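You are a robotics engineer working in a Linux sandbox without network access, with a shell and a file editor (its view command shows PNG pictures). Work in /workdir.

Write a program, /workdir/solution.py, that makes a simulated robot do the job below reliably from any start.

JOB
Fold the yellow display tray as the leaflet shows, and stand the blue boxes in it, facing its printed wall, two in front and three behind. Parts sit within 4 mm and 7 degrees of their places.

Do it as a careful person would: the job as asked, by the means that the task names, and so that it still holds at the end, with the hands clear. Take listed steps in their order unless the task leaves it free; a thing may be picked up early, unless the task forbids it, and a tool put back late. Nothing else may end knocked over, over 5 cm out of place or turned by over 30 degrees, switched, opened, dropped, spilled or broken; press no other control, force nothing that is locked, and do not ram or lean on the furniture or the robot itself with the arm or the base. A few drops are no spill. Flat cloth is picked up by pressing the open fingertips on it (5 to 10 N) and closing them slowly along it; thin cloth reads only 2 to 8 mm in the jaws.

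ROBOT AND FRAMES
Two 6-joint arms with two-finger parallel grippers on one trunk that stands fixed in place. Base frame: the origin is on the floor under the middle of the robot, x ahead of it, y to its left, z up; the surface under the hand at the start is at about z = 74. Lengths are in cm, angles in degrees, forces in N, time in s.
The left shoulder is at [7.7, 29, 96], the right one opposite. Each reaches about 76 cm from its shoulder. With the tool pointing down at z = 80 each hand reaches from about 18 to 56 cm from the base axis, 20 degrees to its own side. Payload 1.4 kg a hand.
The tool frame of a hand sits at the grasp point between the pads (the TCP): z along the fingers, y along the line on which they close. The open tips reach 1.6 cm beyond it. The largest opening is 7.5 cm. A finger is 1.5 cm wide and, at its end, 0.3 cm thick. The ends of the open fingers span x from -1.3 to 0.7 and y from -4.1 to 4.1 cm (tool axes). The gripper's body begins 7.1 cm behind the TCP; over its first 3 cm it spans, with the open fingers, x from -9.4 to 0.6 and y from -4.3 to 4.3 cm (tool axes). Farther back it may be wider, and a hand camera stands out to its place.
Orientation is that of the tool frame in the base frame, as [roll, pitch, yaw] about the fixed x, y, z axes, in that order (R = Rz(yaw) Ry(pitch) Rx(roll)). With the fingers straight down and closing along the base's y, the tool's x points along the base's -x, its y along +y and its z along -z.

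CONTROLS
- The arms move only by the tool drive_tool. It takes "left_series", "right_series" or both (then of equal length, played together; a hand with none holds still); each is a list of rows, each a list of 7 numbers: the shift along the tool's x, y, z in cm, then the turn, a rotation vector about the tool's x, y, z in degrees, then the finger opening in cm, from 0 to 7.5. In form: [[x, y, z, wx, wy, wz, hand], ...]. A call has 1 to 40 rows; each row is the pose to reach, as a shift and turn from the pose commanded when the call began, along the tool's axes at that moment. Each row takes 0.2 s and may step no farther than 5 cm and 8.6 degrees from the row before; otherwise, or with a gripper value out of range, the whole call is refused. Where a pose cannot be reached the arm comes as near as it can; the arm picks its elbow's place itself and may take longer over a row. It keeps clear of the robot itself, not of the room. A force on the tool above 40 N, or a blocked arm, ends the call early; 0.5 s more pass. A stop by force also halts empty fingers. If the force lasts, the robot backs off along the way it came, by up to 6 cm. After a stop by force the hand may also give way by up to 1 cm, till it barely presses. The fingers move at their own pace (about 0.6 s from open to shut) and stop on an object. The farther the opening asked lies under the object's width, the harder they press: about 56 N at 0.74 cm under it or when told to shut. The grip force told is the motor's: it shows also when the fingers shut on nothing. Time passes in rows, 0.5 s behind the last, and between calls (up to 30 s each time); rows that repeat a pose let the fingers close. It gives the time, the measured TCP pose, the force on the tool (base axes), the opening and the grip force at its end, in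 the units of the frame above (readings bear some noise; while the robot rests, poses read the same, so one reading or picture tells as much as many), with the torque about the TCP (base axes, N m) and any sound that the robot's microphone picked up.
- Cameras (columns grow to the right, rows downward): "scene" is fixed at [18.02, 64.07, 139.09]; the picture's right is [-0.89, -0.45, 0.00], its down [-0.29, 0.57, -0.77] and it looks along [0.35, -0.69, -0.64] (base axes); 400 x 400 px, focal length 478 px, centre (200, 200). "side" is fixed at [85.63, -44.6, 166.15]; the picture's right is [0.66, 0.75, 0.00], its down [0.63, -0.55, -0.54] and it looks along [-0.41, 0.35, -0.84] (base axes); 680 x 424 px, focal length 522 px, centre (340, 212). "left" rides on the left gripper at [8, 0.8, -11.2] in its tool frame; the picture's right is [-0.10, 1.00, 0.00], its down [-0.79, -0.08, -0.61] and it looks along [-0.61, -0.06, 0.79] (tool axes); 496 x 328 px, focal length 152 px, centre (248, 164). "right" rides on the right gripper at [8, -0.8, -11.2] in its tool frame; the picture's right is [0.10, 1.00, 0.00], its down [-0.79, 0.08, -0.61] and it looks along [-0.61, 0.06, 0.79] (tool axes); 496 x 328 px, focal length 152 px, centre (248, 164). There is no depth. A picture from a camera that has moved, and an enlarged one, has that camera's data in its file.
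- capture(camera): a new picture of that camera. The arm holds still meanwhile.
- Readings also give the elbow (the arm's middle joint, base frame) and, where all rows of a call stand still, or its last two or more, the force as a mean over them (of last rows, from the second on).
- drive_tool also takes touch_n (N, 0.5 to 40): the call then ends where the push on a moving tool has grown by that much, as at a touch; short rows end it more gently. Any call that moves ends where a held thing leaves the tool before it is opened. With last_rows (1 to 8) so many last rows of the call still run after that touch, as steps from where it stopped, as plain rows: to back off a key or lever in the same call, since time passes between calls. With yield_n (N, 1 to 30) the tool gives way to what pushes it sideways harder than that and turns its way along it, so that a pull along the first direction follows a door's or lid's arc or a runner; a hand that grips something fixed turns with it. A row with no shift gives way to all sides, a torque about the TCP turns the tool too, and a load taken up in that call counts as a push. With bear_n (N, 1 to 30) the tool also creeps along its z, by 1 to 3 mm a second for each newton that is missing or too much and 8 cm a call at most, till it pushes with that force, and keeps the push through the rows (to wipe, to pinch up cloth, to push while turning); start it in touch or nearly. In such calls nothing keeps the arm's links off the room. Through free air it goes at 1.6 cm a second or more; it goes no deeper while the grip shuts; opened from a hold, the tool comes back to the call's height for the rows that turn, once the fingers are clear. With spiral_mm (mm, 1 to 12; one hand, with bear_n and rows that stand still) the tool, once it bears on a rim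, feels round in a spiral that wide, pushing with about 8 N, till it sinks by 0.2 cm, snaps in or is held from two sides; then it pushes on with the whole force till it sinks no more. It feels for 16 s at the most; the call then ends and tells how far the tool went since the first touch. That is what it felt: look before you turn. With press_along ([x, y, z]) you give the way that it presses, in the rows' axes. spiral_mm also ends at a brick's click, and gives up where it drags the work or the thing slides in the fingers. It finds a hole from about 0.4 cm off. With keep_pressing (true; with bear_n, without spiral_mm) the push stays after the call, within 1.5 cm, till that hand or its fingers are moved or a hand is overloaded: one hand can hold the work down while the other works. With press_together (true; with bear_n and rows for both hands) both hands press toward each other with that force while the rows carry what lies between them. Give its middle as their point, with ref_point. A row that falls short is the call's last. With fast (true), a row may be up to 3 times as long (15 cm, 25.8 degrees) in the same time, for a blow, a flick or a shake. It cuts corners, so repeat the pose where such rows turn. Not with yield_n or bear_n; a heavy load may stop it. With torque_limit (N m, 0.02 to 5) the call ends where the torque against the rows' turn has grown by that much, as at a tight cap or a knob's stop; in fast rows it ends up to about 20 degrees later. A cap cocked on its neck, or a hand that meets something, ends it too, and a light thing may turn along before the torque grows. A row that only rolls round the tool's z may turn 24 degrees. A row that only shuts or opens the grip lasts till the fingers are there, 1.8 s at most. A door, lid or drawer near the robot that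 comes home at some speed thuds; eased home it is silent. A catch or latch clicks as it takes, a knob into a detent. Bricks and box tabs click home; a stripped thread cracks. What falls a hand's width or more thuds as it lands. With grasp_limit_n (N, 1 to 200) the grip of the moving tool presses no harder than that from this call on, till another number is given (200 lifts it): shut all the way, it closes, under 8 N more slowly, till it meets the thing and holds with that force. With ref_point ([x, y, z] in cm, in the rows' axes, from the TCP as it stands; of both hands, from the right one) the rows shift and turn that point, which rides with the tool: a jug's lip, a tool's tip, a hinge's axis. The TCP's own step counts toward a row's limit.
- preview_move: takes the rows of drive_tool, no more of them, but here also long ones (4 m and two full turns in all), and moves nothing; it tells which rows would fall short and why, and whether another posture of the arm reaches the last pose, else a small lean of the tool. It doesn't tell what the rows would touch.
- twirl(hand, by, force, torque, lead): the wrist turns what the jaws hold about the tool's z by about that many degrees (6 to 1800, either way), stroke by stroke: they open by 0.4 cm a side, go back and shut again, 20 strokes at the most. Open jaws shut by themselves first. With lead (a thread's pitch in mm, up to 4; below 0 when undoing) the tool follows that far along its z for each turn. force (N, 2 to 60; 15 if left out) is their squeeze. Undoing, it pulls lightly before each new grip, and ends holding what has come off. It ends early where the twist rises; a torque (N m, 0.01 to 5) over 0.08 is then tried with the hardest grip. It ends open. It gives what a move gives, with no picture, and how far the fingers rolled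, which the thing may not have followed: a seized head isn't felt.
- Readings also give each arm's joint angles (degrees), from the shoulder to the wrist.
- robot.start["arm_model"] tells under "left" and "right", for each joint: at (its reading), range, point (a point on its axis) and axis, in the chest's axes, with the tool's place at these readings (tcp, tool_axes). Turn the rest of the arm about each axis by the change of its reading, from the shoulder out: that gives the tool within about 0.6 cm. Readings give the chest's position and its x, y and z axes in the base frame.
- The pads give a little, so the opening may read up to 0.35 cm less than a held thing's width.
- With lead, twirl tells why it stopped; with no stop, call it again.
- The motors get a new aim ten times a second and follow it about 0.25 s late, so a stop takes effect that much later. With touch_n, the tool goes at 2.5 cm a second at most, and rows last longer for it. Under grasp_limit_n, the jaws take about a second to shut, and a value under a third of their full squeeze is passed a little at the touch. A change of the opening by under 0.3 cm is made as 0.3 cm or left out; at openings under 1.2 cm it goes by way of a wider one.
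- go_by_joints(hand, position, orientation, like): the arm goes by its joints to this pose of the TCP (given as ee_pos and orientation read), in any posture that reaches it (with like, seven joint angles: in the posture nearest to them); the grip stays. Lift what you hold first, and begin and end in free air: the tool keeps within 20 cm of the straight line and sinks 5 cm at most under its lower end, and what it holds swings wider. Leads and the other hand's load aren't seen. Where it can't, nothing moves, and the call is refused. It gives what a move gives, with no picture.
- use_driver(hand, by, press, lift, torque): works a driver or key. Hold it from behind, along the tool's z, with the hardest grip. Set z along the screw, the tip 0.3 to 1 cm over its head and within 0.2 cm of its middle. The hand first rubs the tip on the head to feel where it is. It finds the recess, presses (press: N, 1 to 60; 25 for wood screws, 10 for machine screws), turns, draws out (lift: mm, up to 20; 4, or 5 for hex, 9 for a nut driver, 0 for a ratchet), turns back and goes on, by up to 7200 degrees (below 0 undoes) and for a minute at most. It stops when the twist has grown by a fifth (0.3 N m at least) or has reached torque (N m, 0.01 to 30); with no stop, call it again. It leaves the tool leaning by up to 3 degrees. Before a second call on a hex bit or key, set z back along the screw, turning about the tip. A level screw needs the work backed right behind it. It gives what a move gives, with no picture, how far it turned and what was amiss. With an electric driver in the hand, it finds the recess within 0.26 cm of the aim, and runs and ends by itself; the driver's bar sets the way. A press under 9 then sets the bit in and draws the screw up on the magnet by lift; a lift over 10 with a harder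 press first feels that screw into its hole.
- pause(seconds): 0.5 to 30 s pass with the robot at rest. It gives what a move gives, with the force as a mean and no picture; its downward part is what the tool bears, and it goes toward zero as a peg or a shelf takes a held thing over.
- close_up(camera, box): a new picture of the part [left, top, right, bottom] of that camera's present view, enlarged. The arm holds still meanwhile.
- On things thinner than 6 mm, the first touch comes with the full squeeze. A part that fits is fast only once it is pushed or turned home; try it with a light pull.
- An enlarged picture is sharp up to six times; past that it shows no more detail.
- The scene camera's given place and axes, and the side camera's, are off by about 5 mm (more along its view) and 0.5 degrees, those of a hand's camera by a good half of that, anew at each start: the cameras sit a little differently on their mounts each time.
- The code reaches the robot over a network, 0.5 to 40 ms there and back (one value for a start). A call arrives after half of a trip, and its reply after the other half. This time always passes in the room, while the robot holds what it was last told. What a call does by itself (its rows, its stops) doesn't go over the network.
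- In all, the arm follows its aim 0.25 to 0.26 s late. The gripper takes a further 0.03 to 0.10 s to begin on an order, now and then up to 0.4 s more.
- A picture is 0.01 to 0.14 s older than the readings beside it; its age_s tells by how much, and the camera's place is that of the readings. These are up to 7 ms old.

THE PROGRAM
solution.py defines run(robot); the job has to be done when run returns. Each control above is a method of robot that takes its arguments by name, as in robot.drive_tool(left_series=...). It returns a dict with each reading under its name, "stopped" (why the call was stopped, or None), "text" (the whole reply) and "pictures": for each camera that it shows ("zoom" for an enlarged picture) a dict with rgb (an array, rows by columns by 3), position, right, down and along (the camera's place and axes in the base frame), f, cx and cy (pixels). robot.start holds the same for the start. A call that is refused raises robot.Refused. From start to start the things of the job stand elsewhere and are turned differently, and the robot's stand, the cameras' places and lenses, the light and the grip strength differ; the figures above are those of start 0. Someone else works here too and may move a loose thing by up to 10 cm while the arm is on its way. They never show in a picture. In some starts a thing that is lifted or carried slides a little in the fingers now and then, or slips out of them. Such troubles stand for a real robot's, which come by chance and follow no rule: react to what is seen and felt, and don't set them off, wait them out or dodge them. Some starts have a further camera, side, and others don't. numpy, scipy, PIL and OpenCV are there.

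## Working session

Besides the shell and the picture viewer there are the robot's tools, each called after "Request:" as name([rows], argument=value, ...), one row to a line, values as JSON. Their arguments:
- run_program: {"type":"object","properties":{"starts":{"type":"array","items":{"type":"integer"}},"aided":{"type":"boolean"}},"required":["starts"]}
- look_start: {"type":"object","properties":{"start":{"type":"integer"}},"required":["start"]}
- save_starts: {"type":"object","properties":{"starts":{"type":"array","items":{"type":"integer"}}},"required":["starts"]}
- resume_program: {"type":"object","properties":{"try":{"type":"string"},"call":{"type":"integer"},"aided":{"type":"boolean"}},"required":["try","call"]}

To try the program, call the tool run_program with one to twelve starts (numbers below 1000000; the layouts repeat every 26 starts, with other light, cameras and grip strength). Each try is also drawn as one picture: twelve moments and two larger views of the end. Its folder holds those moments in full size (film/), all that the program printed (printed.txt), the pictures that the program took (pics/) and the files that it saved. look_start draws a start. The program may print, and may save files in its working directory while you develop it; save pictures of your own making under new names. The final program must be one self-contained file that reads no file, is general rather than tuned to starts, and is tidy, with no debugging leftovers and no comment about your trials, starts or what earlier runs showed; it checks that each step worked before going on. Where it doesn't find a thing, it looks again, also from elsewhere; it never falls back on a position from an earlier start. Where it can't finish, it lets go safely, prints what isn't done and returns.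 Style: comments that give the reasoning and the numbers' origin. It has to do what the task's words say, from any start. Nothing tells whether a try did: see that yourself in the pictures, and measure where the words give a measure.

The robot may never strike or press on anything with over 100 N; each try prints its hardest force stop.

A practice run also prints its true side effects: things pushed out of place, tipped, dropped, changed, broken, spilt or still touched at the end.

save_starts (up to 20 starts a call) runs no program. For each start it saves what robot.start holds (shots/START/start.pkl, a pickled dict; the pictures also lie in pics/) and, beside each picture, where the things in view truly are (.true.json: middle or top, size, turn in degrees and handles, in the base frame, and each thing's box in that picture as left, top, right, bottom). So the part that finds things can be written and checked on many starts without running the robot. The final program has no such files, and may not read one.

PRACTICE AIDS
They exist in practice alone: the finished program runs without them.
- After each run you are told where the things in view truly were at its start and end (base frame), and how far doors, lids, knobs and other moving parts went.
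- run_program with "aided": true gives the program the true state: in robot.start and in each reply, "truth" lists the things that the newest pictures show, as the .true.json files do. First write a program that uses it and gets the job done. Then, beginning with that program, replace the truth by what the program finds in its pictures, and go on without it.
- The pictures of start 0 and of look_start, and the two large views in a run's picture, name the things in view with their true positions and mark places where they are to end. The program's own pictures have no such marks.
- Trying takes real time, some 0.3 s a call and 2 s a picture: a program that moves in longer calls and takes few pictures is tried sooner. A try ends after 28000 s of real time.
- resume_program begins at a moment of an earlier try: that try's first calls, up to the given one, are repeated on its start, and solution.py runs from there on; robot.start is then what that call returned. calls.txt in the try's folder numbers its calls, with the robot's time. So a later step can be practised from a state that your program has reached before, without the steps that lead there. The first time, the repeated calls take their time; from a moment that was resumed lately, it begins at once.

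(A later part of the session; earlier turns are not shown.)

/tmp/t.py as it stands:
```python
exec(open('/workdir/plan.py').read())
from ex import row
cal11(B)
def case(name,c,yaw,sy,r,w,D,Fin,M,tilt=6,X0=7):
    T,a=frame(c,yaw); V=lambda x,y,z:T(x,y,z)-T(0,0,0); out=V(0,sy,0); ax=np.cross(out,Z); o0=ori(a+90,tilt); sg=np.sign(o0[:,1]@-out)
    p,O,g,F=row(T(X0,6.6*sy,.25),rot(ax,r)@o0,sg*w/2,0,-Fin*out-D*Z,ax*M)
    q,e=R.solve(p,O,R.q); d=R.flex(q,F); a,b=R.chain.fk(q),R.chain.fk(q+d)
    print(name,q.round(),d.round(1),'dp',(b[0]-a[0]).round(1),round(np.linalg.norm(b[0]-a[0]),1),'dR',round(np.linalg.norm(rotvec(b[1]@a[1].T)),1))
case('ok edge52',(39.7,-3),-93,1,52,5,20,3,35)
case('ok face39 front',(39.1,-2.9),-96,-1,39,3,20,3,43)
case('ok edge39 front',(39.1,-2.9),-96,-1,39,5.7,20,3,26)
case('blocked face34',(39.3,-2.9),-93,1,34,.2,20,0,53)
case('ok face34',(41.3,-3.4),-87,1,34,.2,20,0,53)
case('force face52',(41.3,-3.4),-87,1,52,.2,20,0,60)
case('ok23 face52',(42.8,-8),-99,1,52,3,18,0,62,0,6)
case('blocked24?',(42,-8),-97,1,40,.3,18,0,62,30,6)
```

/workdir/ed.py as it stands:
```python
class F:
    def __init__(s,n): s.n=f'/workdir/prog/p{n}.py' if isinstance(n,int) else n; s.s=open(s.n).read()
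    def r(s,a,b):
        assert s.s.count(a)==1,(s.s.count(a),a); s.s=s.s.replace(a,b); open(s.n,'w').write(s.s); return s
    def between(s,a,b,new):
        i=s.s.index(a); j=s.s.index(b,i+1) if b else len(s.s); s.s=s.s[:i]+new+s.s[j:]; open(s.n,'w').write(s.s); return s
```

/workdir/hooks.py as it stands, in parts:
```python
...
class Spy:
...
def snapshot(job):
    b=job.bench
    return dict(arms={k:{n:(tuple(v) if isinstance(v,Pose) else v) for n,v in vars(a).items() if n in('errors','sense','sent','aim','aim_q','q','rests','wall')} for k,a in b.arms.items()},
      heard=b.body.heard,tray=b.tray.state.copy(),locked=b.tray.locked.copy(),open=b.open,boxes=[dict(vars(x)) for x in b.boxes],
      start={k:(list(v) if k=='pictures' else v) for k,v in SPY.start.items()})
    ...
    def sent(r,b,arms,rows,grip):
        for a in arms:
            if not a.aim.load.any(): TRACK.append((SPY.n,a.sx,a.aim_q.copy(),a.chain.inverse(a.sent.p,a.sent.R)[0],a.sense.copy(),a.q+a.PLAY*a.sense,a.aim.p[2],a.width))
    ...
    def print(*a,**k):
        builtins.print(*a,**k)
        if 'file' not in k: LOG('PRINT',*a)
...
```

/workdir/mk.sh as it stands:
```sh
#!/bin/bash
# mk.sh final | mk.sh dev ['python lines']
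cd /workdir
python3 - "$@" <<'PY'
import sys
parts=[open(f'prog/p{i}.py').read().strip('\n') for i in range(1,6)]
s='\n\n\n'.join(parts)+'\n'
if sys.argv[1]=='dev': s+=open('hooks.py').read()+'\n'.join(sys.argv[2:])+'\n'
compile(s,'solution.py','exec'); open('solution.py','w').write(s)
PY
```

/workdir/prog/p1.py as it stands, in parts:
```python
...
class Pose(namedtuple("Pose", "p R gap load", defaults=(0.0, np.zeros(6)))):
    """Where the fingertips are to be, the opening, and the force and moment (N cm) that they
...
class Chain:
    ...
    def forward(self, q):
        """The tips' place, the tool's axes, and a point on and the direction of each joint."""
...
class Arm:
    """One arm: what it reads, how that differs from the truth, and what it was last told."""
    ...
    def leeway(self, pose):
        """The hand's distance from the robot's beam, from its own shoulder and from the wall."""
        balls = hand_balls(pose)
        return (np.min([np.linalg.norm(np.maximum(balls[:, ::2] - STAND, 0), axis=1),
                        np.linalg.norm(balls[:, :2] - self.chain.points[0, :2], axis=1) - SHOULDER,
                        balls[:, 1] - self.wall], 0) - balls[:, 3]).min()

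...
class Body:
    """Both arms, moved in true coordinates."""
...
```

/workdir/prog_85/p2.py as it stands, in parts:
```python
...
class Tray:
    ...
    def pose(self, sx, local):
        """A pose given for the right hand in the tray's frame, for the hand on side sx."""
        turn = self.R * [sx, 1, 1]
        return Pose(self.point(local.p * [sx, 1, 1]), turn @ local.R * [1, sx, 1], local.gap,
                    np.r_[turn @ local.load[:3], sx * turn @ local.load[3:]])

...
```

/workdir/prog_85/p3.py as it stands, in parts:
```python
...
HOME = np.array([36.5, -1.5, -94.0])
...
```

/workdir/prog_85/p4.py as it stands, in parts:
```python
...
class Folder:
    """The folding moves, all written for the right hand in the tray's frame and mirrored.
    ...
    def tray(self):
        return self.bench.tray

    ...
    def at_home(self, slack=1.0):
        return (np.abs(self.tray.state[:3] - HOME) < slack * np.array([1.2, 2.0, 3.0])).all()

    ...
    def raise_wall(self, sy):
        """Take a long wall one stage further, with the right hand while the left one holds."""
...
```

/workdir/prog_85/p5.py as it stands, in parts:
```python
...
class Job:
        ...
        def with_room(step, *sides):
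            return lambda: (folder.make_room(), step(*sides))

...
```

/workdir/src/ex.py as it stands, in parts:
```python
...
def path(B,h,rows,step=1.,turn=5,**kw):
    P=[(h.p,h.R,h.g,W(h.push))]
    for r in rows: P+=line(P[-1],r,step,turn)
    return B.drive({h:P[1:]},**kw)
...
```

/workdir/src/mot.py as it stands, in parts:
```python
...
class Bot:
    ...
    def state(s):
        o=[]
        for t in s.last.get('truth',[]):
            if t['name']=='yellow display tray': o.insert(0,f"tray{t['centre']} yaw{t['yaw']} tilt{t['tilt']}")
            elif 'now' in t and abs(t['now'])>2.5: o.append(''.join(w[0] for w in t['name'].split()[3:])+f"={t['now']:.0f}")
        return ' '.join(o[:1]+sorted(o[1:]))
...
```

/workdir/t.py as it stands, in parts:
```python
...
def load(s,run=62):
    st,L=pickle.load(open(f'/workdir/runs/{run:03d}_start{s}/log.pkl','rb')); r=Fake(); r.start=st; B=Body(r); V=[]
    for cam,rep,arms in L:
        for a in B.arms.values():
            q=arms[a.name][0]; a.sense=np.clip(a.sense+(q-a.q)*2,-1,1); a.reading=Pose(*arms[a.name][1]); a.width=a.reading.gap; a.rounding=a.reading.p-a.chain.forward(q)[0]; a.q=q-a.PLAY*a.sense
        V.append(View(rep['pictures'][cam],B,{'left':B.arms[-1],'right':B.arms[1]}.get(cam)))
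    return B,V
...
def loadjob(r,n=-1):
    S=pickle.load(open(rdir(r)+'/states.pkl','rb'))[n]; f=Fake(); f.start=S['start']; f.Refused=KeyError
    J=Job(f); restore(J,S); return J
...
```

```bash
cd /workdir; export OMP_NUM_THREADS=1 OPENBLAS_NUM_THREADS=1; python3 t19.py wall 085_start49 084 085_start56 085_start34| cut -c1-170
```

```text
085 49 1 w7.1/0 w5.9/0[6.3,-0.3 12.2,-0.6] w1.5/4[6.1,-0.3 7.5,0.3] -> true 4 est 5
085 49 1 w7.1/4 w5.1/6[7.1,-0.3 12.2,-0.4] -> true 6 est 5
085 49 1 w7.1/6 w5.2/7[7.0,-0.2 12.2,-0.4] -> true 7 est 6
085 49 1 w7.0/7 w5.1/8[7.1,-0.2 12.2,-0.4] -> true 6 est 6
085 49 1 w7.0/6 w5.1/8[7.1,-0.3 12.2,-0.4] -> true 6 est 6
085 49 1 w7.0/6 w5.8/7[6.5,-0.2 12.2,-0.4] w4.8/61[6.7,-0.3 9.7,3.4] -> true 27 est 28
085 49 -1 w7.0/0 w5.7/0[6.4,-0.2 12.1,-0.3] w3.4/5[6.2,-0.0 9.2,1.5] -> true 6 est 6
085 49 -1 w7.0/6 w5.6/6[6.4,-0.2 12.0,-0.3] w4.8/54[6.5,0.0 9.8,3.6] -> true 23 est 24
085 49 -1 w6.6/23 w4.7/23[7.0,-0.1 11.8,-0.2] -> true 23 est 24
085 49 -1 w6.6/23 w4.7/25[7.0,-0.1 11.7,-0.1] -> true 24 est 24
085 49 -1 w6.6/24 w5.0/24[6.6,-0.2 11.7,-0.2] w4.4/75[6.4,0.1 9.4,3.3] -> true 36 est 36
084 23 1 w7.0/0 w5.8/0[6.4,-0.2 12.2,-0.5] w4.5/9[6.3,-0.4 10.4,1.6] -> true 9 est 10
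084 23 1 w7.0/9 w5.5/10[6.6,-0.1 12.0,-0.3] w4.7/64[6.5,-0.2 9.5,3.4] -> true 28 est 30
084 23 -1 w7.1/0 w6.0/0[6.3,-0.2 12.2,-0.3] w3.8/11[6.7,-0.0 10.0,1.7] -> true 11 est 11
084 23 -1 w7.0/11 w5.9/11[6.2,-0.1 12.1,-0.3] w4.8/61[6.5,0.1 9.8,3.7] -> true 25 est 25
084 24 1 w7.1/0 w5.5/0[6.2,0.0 11.8,-0.2] w2.4/9[6.5,0.0 8.7,1.1] -> true 9 est 10
084 24 1 w7.0/9 w5.3/9[6.5,0.1 11.9,-0.1] w4.8/64[6.5,0.1 9.5,3.9] -> true 28 est 30
084 24 -1 w7.1/0 w6.1/0[6.3,0.1 12.3,-0.1] w3.5/10[6.1,0.2 9.3,1.8] -> true 10 est 10
084 24 -1 w7.0/10 w5.9/10[6.3,0.1 12.2,-0.1] w4.8/57[6.8,0.3 10.3,3.6] -> true 24 est 24
084 24 -1 w6.6/24 w5.3/24[6.5,0.1 11.8,0.0] w4.3/73[6.7,0.4 9.8,3.4] -> true 34 est 34
084 25 1 w7.1/0 w5.8/0[6.4,-0.2 12.1,-0.4] w3.4/10[6.6,-0.3 9.6,1.2] -> true 10 est 10
084 25 1 w7.0/10 w5.4/10[6.7,-0.1 12.1,-0.3] w4.6/66[6.6,-0.1 9.5,3.5] w5.1/29[7.2,0.8 10.3,4.9]! -> true 29 est 25
084 25 1 w6.6/29 w4.7/30[6.8,-0.1 11.5,-0.3] w7.2/30[6.8,0.1 13.9,0.1] -> true 30 est 28
084 25 -1 w7.1/0 w5.9/0[6.3,-0.1 12.2,-0.2] w4.9/30[6.7,0.1 11.0,2.4] -> true 11 est 12
084 25 -1 w6.9/11 w5.8/11[6.3,-0.0 12.1,-0.2] w4.8/61[6.4,0.1 9.7,3.7] -> true 26 est 27
084 26 1 w7.0/0 w5.6/0[6.2,-0.1 11.8,-0.4] w4.9/30[6.2,-0.1 10.6,2.1] -> true 9 est 10
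084 26 1 w7.0/9 w5.4/9[6.3,-0.0 11.7,-0.3] w4.9/64[6.4,0.0 9.5,3.8] -> true 28 est 30
084 26 -1 w7.0/1 w6.2/1[6.3,0.1 12.4,-0.1] w5.4/35[6.5,0.2 11.2,2.7] -> true 12 est 13
084 26 -1 w7.0/12 w5.9/12[6.4,0.1 12.3,-0.0] w4.8/56[6.9,0.2 10.5,3.4] -> true 23 est 22
084 26 -1 w6.7/23 w5.4/23[6.5,0.1 11.9,0.0] w4.5/70[6.9,0.2 10.2,3.2] -> true 32 est 32
084 27 1 w7.1/0 w5.9/0[6.3,-0.2 12.2,-0.5] w4.2/9[6.5,-0.3 10.2,1.5] -> true 9 est 11
084 27 1 w7.0/9 w5.5/10[6.7,-0.1 12.2,-0.3] w4.8/64[6.7,-0.1 9.7,3.6] -> true 28 est 30
084 27 -1 w7.1/0 w5.7/0[6.3,-0.1 12.0,-0.3] w4.9/32[6.5,0.1 10.8,2.5] -> true 10 est 11
084 27 -1 w7.0/10 w5.6/10[6.3,-0.0 12.0,-0.1] w4.8/57[6.6,0.2 9.9,3.7] -> true 24 est 23
084 27 -1 w6.6/24 w4.9/25[6.7,-0.0 11.6,-0.1] w4.2/77[6.4,0.3 9.3,3.3] -> true 36 est 36
084 28 1 w7.1/0 w5.7/-0[6.5,-0.2 12.1,-0.5] w4.4/10[6.5,-0.3 10.5,1.6] -> true 10 est 12
084 28 1 w7.0/10 w5.7/10[6.4,-0.1 12.1,-0.4] w4.8/64[6.6,-0.1 9.6,3.7] -> true 28 est 28
084 28 -1 w7.1/0 w6.0/0[6.3,-0.0 12.3,-0.2] w5.3/34[6.3,0.1 11.0,2.7] -> true 12 est 15
084 28 -1 w6.9/12 w5.8/12[6.3,0.0 12.1,-0.1] w4.8/61[6.6,0.1 9.9,3.7] -> true 26 est 28
084 29 1 w7.0/0 w5.7/0[6.5,0.0 12.2,-0.2] w4.2/9[7.7,0.5 11.3,2.6]! -> true 9 est 0
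084 29 1 w7.0/9 w5.8/9[6.4,0.1 12.1,-0.1] w4.8/62[6.9,0.0 9.9,3.8] -> true 27 est 28
084 29 -1 w7.1/1 w5.7/1[6.3,0.0 12.0,-0.2] w4.9/32[6.6,0.2 10.9,2.6] -> true 10 est 10
084 29 -1 w7.0/10 w5.8/10[6.1,0.1 11.8,-0.1] w4.8/57[6.5,0.3 10.0,3.6] -> true 24 est 24
084 29 -1 w6.6/24 w5.1/24[6.5,0.1 11.5,-0.1] w4.1/74[6.5,0.5 9.4,3.4] -> true 36 est 34
084 30 1 w7.1/0 w5.8/0[6.2,-0.1 11.9,-0.3] w3.8/10[6.4,-0.1 9.8,1.6] -> true 10 est 12
084 30 1 w6.9/10 w5.6/10[6.4,-0.0 12.0,-0.2] w4.8/64[6.5,0.0 9.5,3.8] -> true 28 est 30
084 30 -1 w7.0/0 w5.7/0[6.6,-0.0 12.3,-0.2] w4.9/31[6.9,0.2 11.2,2.5] -> true 10 est 10
084 30 -1 w7.0/10 w5.6/10[6.6,0.0 12.2,-0.1] w4.8/58[6.7,0.2 10.1,3.6] -> true 24 est 25
084 30 -1 w6.6/24 w5.2/24[6.6,0.0 11.8,-0.1] w4.3/74[6.7,0.3 9.7,3.3] -> true 35 est 36
085 56 1 w7.0/0 w5.5/0[6.1,0.1 11.6,-0.2] w3.6/9[6.2,-0.1 9.4,1.6] -> true 8 est 10
085 56 1 w7.0/8 w5.4/8[6.4,0.1 11.8,-0.1] w4.8/64[6.3,0.1 9.3,3.9] -> true 27 est 28
085 56 -1 w7.1/0 w6.1/0[6.5,0.2 12.5,0.0] w5.4/34[6.7,0.3 11.4,2.9] -> true 11 est 12
085 56 -1 w7.0/11 w6.0/12[6.5,0.2 12.4,0.1] w4.8/59[7.1,0.5 10.5,3.8] -> true 23 est 23
085 56 -1 w6.6/23 w5.4/23[6.8,0.2 12.2,0.1] w4.4/72[7.0,0.4 10.2,3.5] -> true 33 est 33
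085 34 1 w7.0/0 w5.8/-0[6.4,-0.2 12.1,-0.5] w4.4/8[6.4,-0.4 10.4,1.6] -> true 8 est 10
085 34 1 w7.0/8 w5.6/8[6.5,-0.2 12.1,-0.4] w4.8/60[6.6,-0.2 9.7,3.6] -> true 26 est 28
085 34 -1 w7.0/0 w5.9/0[6.2,-0.1 12.1,-0.3] w5.3/33[6.2,0.1 10.9,2.5] -> true 11 est 11
085 34 -1 w7.0/11 w5.7/11[6.5,-0.1 12.1,-0.2] w4.8/63[6.6,0.1 9.7,3.8] -> true 27 est 27
```

```bash
cd /workdir; export OMP_NUM_THREADS=1 OPENBLAS_NUM_THREADS=1; (python3 t19.py flap 079 080 081 082 083 084 085 2>&1; echo; python3 t19.py wall 079 080 081 082 083 085_start3 2>&1) > /tmp/p.txt; grep -c . /tmp/p.txt; awk '{w=substr($5,2,3)+0; if (w<5.45) print}' /tmp/p.txt | cut -c1-150 | tail -40
```

```text
104

080 15 1 w7.0/7 w5.3/8[6.8,-0.2 12.1,-0.4] w4.8/62[6.5,-0.3 9.5,3.5] -> true 27 est 28
080 15 -1 w6.6/25 w5.2/25[6.4,-0.1 11.6,-0.2] w4.0/81[6.4,0.4 9.0,3.3] -> true 40 est 39
080 19 -1 w6.6/25 w5.3/25[6.2,-0.1 11.5,-0.2] w4.4/75[6.3,0.0 9.4,3.1] -> true 35 est 33
080 20 -1 w6.6/25 w5.2/25[6.5,0.1 11.7,-0.0] w4.3/76[6.6,0.3 9.6,3.4] -> true 35 est 35
085 31 -1 w6.6/25 w5.3/25[6.1,-0.0 11.4,-0.2] w4.3/74[6.3,0.2 9.4,3.2] -> true 36 est 34
085 38 -1 w6.6/24 w5.3/24[6.3,0.2 11.7,-0.0] w4.2/72[6.7,0.4 9.8,3.3] -> true 35 est 35
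```

```bash
cd /workdir; head -50 /tmp/p.txt | cut -c1-130 | sed 's/\[[^]]*\]//g' | awk '{printf "%s; ", $0} NR%2==0{print ""}'
```

```text
080 15 1 w7.5/-0 w6.4/-0 w4.6/48 -> true 19 est 20; 080 15 -1 w7.3/-0 w6.7/-0 w3.9/14 -> true 14 est 21; 
080 17 1 w7.3/-0 w6.6/-0 w4.6/50 -> true 20 est 20; 080 17 -1 w7.5/-0 w6.9/-0 w3.9/15 -> true 15 est 19; 
080 19 1 w7.3/-0 w6.4/-0 w4.6/51 -> true 21 est 22; 080 19 -1 w7.5/-0 w6.6/-0 w3.0/15 -> true 15 est 13; 
080 19 -1 w7.2/15 w6.2/15 w4.9/51 -> true 21 est 21; 080 20 1 w7.5/-0 w6.5/-0 w1.6/9 -> true 9 est 7; 
080 20 1 w7.2/9 w6.1/10 w4.6/54 -> true 22 est 21; 080 20 -1 w7.3/-0 w6.5/-0 w3.4/15 -> true 15 est 12; 
080 20 -1 w7.1/15 w6.2/15 w4.5/53 -> true 22 est 22; 080 21 1 w7.5/-0 w6.3/-0 w4.6/52 -> true 22 est 20; 
080 21 -1 w7.3/-0 w6.4/-0 w4.6/52 -> true 21 est 20; 080 22 1 w7.3/-0 w6.1/-0 w4.6/50 -> true 20 est 22; 
080 22 -1 w7.3/-0 w6.4/-0 w4.6/51 -> true 21 est 20; 084 23 1 w7.3/0 w6.0/-0 w4.6/52 -> true 23 est 22; 
084 23 -1 w7.3/-0 w6.2/-0 w4.7/50 -> true 20 est 19; 084 24 1 w7.3/-0 w6.5/-0 w4.6/51 -> true 21 est 21; 
084 24 -1 w7.5/-0 w6.3/-0 w4.7/51 -> true 21 est 20; 084 25 1 w7.5/-0 w6.5/-0 w1.2/10 -> true 10 est 7; 
084 25 1 w7.2/10 w6.3/11 w4.6/53 -> true 22 est 20; 084 25 -1 w7.3/-0 w6.3/-0 w4.6/50 -> true 20 est 18; 
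084 26 1 w7.5/-0 w6.6/-0 w4.0/13 -> true 13 est 18; 084 26 -1 w7.2/-0 w6.4/-0 w4.6/50 -> true 20 est 19; 
084 27 1 w7.5/-0 w6.5/-0 w3.1/8 -> true 8 est 9; 084 27 1 w7.2/8 w6.1/8 w4.6/51 -> true 21 est 21; 
084 27 -1 w7.3/-0 w6.5/-0 w4.6/49 -> true 20 est 22; 084 28 1 w7.2/-0 w6.6/-0 w4.3/31 -> true 19 est 19; 
084 28 -1 w7.5/-0 w6.5/-0 w4.6/49 -> true 20 est 22; 084 29 1 w7.3/-0 w6.5/-0 w4.6/51 -> true 21 est 18; 
084 29 -1 w7.5/-0 w6.5/-0 w4.6/52 -> true 22 est 21; 084 30 1 w7.5/-0 w6.7/-0 w4.7/50 -> true 21 est 21; 
084 30 -1 w7.3/-0 w6.3/-0 -> true 7 est 7; 084 30 -1 w7.2/7 w6.1/8 w4.7/49 -> true 20 est 19; 
085 31 1 w7.3/-0 w6.5/-0 w4.7/50 -> true 20 est 20; 085 31 -1 w7.5/0 w6.7/-0 w4.7/50 -> true 20 est 20; 
085 33 1 w7.3/-0 w6.3/0 w4.8/49 -> true 20 est 21; 085 33 -1 w7.3/-0 w6.4/-0 w4.6/50 -> true 21 est 22; 
085 34 1 w7.5/-0 w6.8/-0 w3.8/12 -> true 12 est 17; 085 34 -1 w7.3/-0 w6.7/-0 w0.0/12 -> true 12 est 7; 
085 34 -1 w7.2/12 w6.1/12 w4.6/56 -> true 24 est 21; 085 38 1 w7.2/-0 w6.4/-0 w3.1/11 -> true 11 est 8; 
085 38 1 w7.2/11 w6.3/11 w4.6/55 -> true 24 est 21; 085 38 -1 w7.3/-0 w6.3/-0 w2.4/8 -> true 8 est 7; 
085 38 -1 w7.2/8 w6.2/8 w4.7/51 -> true 21 est 20; 085 49 1 w7.3/-0 w6.4/-0 w4.7/49 -> true 20 est 20; 
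085 49 -1 w7.5/-0 w6.5/-0 w4.7/49 -> true 20 est 22; 085 56 1 w7.5/-0 w6.7/-0 w4.5/52 -> true 22 est 25; 
085 56 -1 w7.2/-0 w6.3/-0 w4.2/17 -> true 17 est 20; ; 
```

```bash
cd /workdir; export OMP_NUM_THREADS=1 OPENBLAS_NUM_THREADS=1; python3 - <<'E'
import sys; sys.path.insert(0,'/workdir')
from ed import F
f=F(1)
f.r('''        self.wall = -np.inf       # y of the room's wall at the table's right end, once it is seen
''','''        self.wall = -np.inf       # y of the room's wall at the table's right end, once it is seen
        self.grip = None          # the limit on the jaws' force that was last given
''')
f.r('''        return self.width > self.sent.gap + 3
''','''        return self.grip == BOX_GRIP and self.width > self.sent.gap + 3
''')
f.r('''BOX = np.array([5.4, 3.6, 8.2])
''','''BOX = np.array([5.4, 3.6, 8.2])
BOX_WEIGHT, BOX_GRIP = 1.1, 10.0  # this grip holds the weight many times over and spares the carton
''')
f.r('''        return Pose(*self.chain.forward(q + lead + self.trim)[:2], pose.gap)
''','''        sent = Pose(*self.chain.forward(q + lead + self.trim)[:2], pose.gap)
        # Under load the command lies beyond the hand, and the robot refuses it near its beam.
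        return sent._replace(p=sent.p + X * max(0, 1.2 - self.leeway(sent)) * pose.load[:2].any())
''')
f.r('''                arm.sent = poses[-1]
            reply''','''                arm.sent, arm.grip = poses[-1], grip or arm.grip
            reply''')
f=F(3)
f.r('''    GRIP = 10.0   # N: holds the 110 g many times over and spares the carton
    WEIGHT = 1.1  # N
''','').r('self.WEIGHT * Z','BOX_WEIGHT * Z').r('grip=self.GRIP','grip=BOX_GRIP')
f=F(4)
f.r('''        if width < span - 1.0:  # the finger missed the edge''','''        if width < span - 1.6:  # more than a slip of the pinning finger: the other missed the edge''')
f.r('if angle < 6 else (52, 12)','if angle < 4 else (52, 12)')
f.r('''        return (np.abs(self.tray.state[:3] - HOME) < slack * np.array([1.2, 2.0, 3.0])).all()
''','''        """The last term is for the front wall's right end, where the hand comes nearest the beam."""
        off = self.tray.state[:3] - HOME
        return max(*np.abs(off) / [1.2, 2.0, 3.0], -(off[0] + 0.12 * off[2]) / 0.9) < slack
''')
F(5).r('with_room(folder.raise_wall, sy), 12)','with_room(folder.raise_wall, sy), 16)')
E
sed -i "s/'rests','wall')/'rests','wall','grip')/" hooks.py
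grep -n "GRIP\|WEIGHT" prog/*.py mock.py hooks.py | head
cat > /tmp/a.py <<'E'
import sys; sys.path.insert(0,'/workdir')
import t
from t import *
J=loadjob('085_start33',201); b=J.bench
print(b.tray.state[:5], [J.folder.at_home(s) for s in (1,2)])
def send(self,arms,rows,grip):
    for a,P in zip(arms,zip(*rows)):
        if a.sx==1: print([round(a.leeway(p),1) for p in P])
    for a,p in zip(arms,rows[-1]): a.q=a.aim_q; a.sent=p; a.rounding=0.; a.width=max(p.gap,5.5)
Body.send=send; Arm.recheck=lambda s:None; Folder.look=lambda *a:None
J.folder.raise_wall(-1)
E
python3 /tmp/a.py | sed 's/np.float64//g; s/[()]//g'
```

```text
prog/p1.py:40:BOX_WEIGHT, BOX_GRIP = 1.1, 10.0  # this grip holds the weight many times over and spares the carton
prog/p1.py:251:        return self.grip == BOX_GRIP and self.width > self.sent.gap + 3
prog/p3.py:222:        level = [pose._replace(R=rot(Z, turn * i / 12) @ pose.R, load=np.r_[BOX_WEIGHT * Z, 0, 0, 0])
prog/p3.py:360:        self.body.move({arm: [pose._replace(gap=0.0)] * 6}, grip=BOX_GRIP)
[ 35.7   -1.69 -99.63   0.    85.9 ] [np.False_, np.True_]
[8.8, 9.4, 9.9, 10.5, 10.0, 9.1, 8.1, 7.2, 6.1, 5.1, 5.1, 5.1]
[4.3, 3.9, 3.5, 3.4, 3.4]
[3.4, 3.3, 3.1, 2.9, 2.7, 2.5, 2.3, 2.1, 1.8, 1.6, 1.4, 1.2, 1.0, 0.8, 0.5]
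[2.8, 2.8, 2.8, 2.8, 2.8, 2.8]
[3.5, 4.2, 4.9, 5.9, 7.0, 8.1, 9.3, 10.5, 11.6, 12.8]
[10.0, 9.5, 9.1, 8.7, 8.3, 7.9, 7.5, 6.8, 6.1, 5.5, 4.7]
[4.8, 4.9, 5.0, 5.1, 5.2, 5.5, 4.7, 4.2, 3.7]
```

```bash
cd /workdir; export OMP_NUM_THREADS=1 OPENBLAS_NUM_THREADS=1; python3 - <<'E'
import sys; sys.path.insert(0,'/workdir')
from ed import F
F(1).r('''        # Under load the command lies beyond the hand, and the robot refuses it near its beam.
        return sent._replace(p=sent.p + X * max(0, 1.2 - self.leeway(sent)) * pose.load[:2].any())
''','''        if pose.load.any():  # the command lies beyond the hand, and is refused too near the beam
            return sent._replace(p=sent.p + max(0, 1.2 - self.leeway(sent)) * X)
        return sent
''')
E
python3 /tmp/a.py | sed 's/np.float64//g; s/[()]//g' | sed -n 4p; (python3 mock.py 6 9 10 & python3 mock.py 11 13 7; wait) | cut -c1-260; ./mk.sh dev 'MAXGO=8' 'MAXCARRY=30'
```

```text
[3.4, 3.3, 3.1, 2.9, 2.7, 2.5, 2.3, 2.1, 1.8, 1.6, 1.4, 1.2, 1.2, 1.2, 1.2]
11 6s 769s | W-62 l30(40,20)>(60,24)^12 r0(28,-25)>(24,-41)^3 SLIDE l30(50,25)>(59,13)^3 r0(41,-40)>(41,-44)^3 END l0(59,13)>T^9 l0(60,24)>T^12 r0(57,-37)>T^12 r0(24,-41)>T^9 r0(41,-44)>T^12
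6 6s 784s | W-62 l30(44,21)>(62,24)^12 SLIDE l30(53,26)>(59,13)^12 r0(46,-37)>(52,-36)^3 r0(34,-33)>(34,-44)^3 END l0(59,13)>T^9 l0(62,24)>T^12 r0(52,-36)>T^12 r0(34,-44)>T^12 r52(68,-28)>(53,-29)^3 r0(53,-29)>T^12
13 5s 739s | W-60 r0(28,-25)>(28,-42)^3 SLIDE l0(42,30)>(29,30)^3 r0(42,-29)>(52,-38)^3 END r0(55,-28)>T^9 l0(29,30)>T^12 l0(57,32)>T^12 r0(52,-38)>T^12 r0(28,-42)>T^12
9 6s 771s | W-58 l0(46,31)>(29,31)^3 r0(44,-28)>(52,-38)^3 r0(35,-24)>(28,-42)^3 SLIDE END r0(57,-30)>T^9 l0(29,31)>T^12 l42(64,28)>(53,28)^3 l0(53,28)>T^12 r0(52,-38)>T^12 r0(28,-42)>T^12
7 6s 743s | W-52 r0(48,-22)>(53,-34)^3 r15(35,-18)>(58,-24)^3 SLIDE END r0(58,-24)>T^9 r0(53,-34)>T^12 l0(47,40)>T^12 r42(66,-25)>(53,-26)^3 r0(53,-26)>T^12 l0(62,36)>T^12
10 6s 764s | W-62 l30(57,20)>(59,25)^3 r52(44,23)>(53,-34)^3 SLIDE r0(31,-32)>(28,-42)^3 END r0(53,-34)>T^9 l0(59,25)>T^12 r52(70,-30)>(53,-29)^3 r0(53,-29)>T^12 r0(28,-42)>T^9 r0(44,-43)>T^12
```

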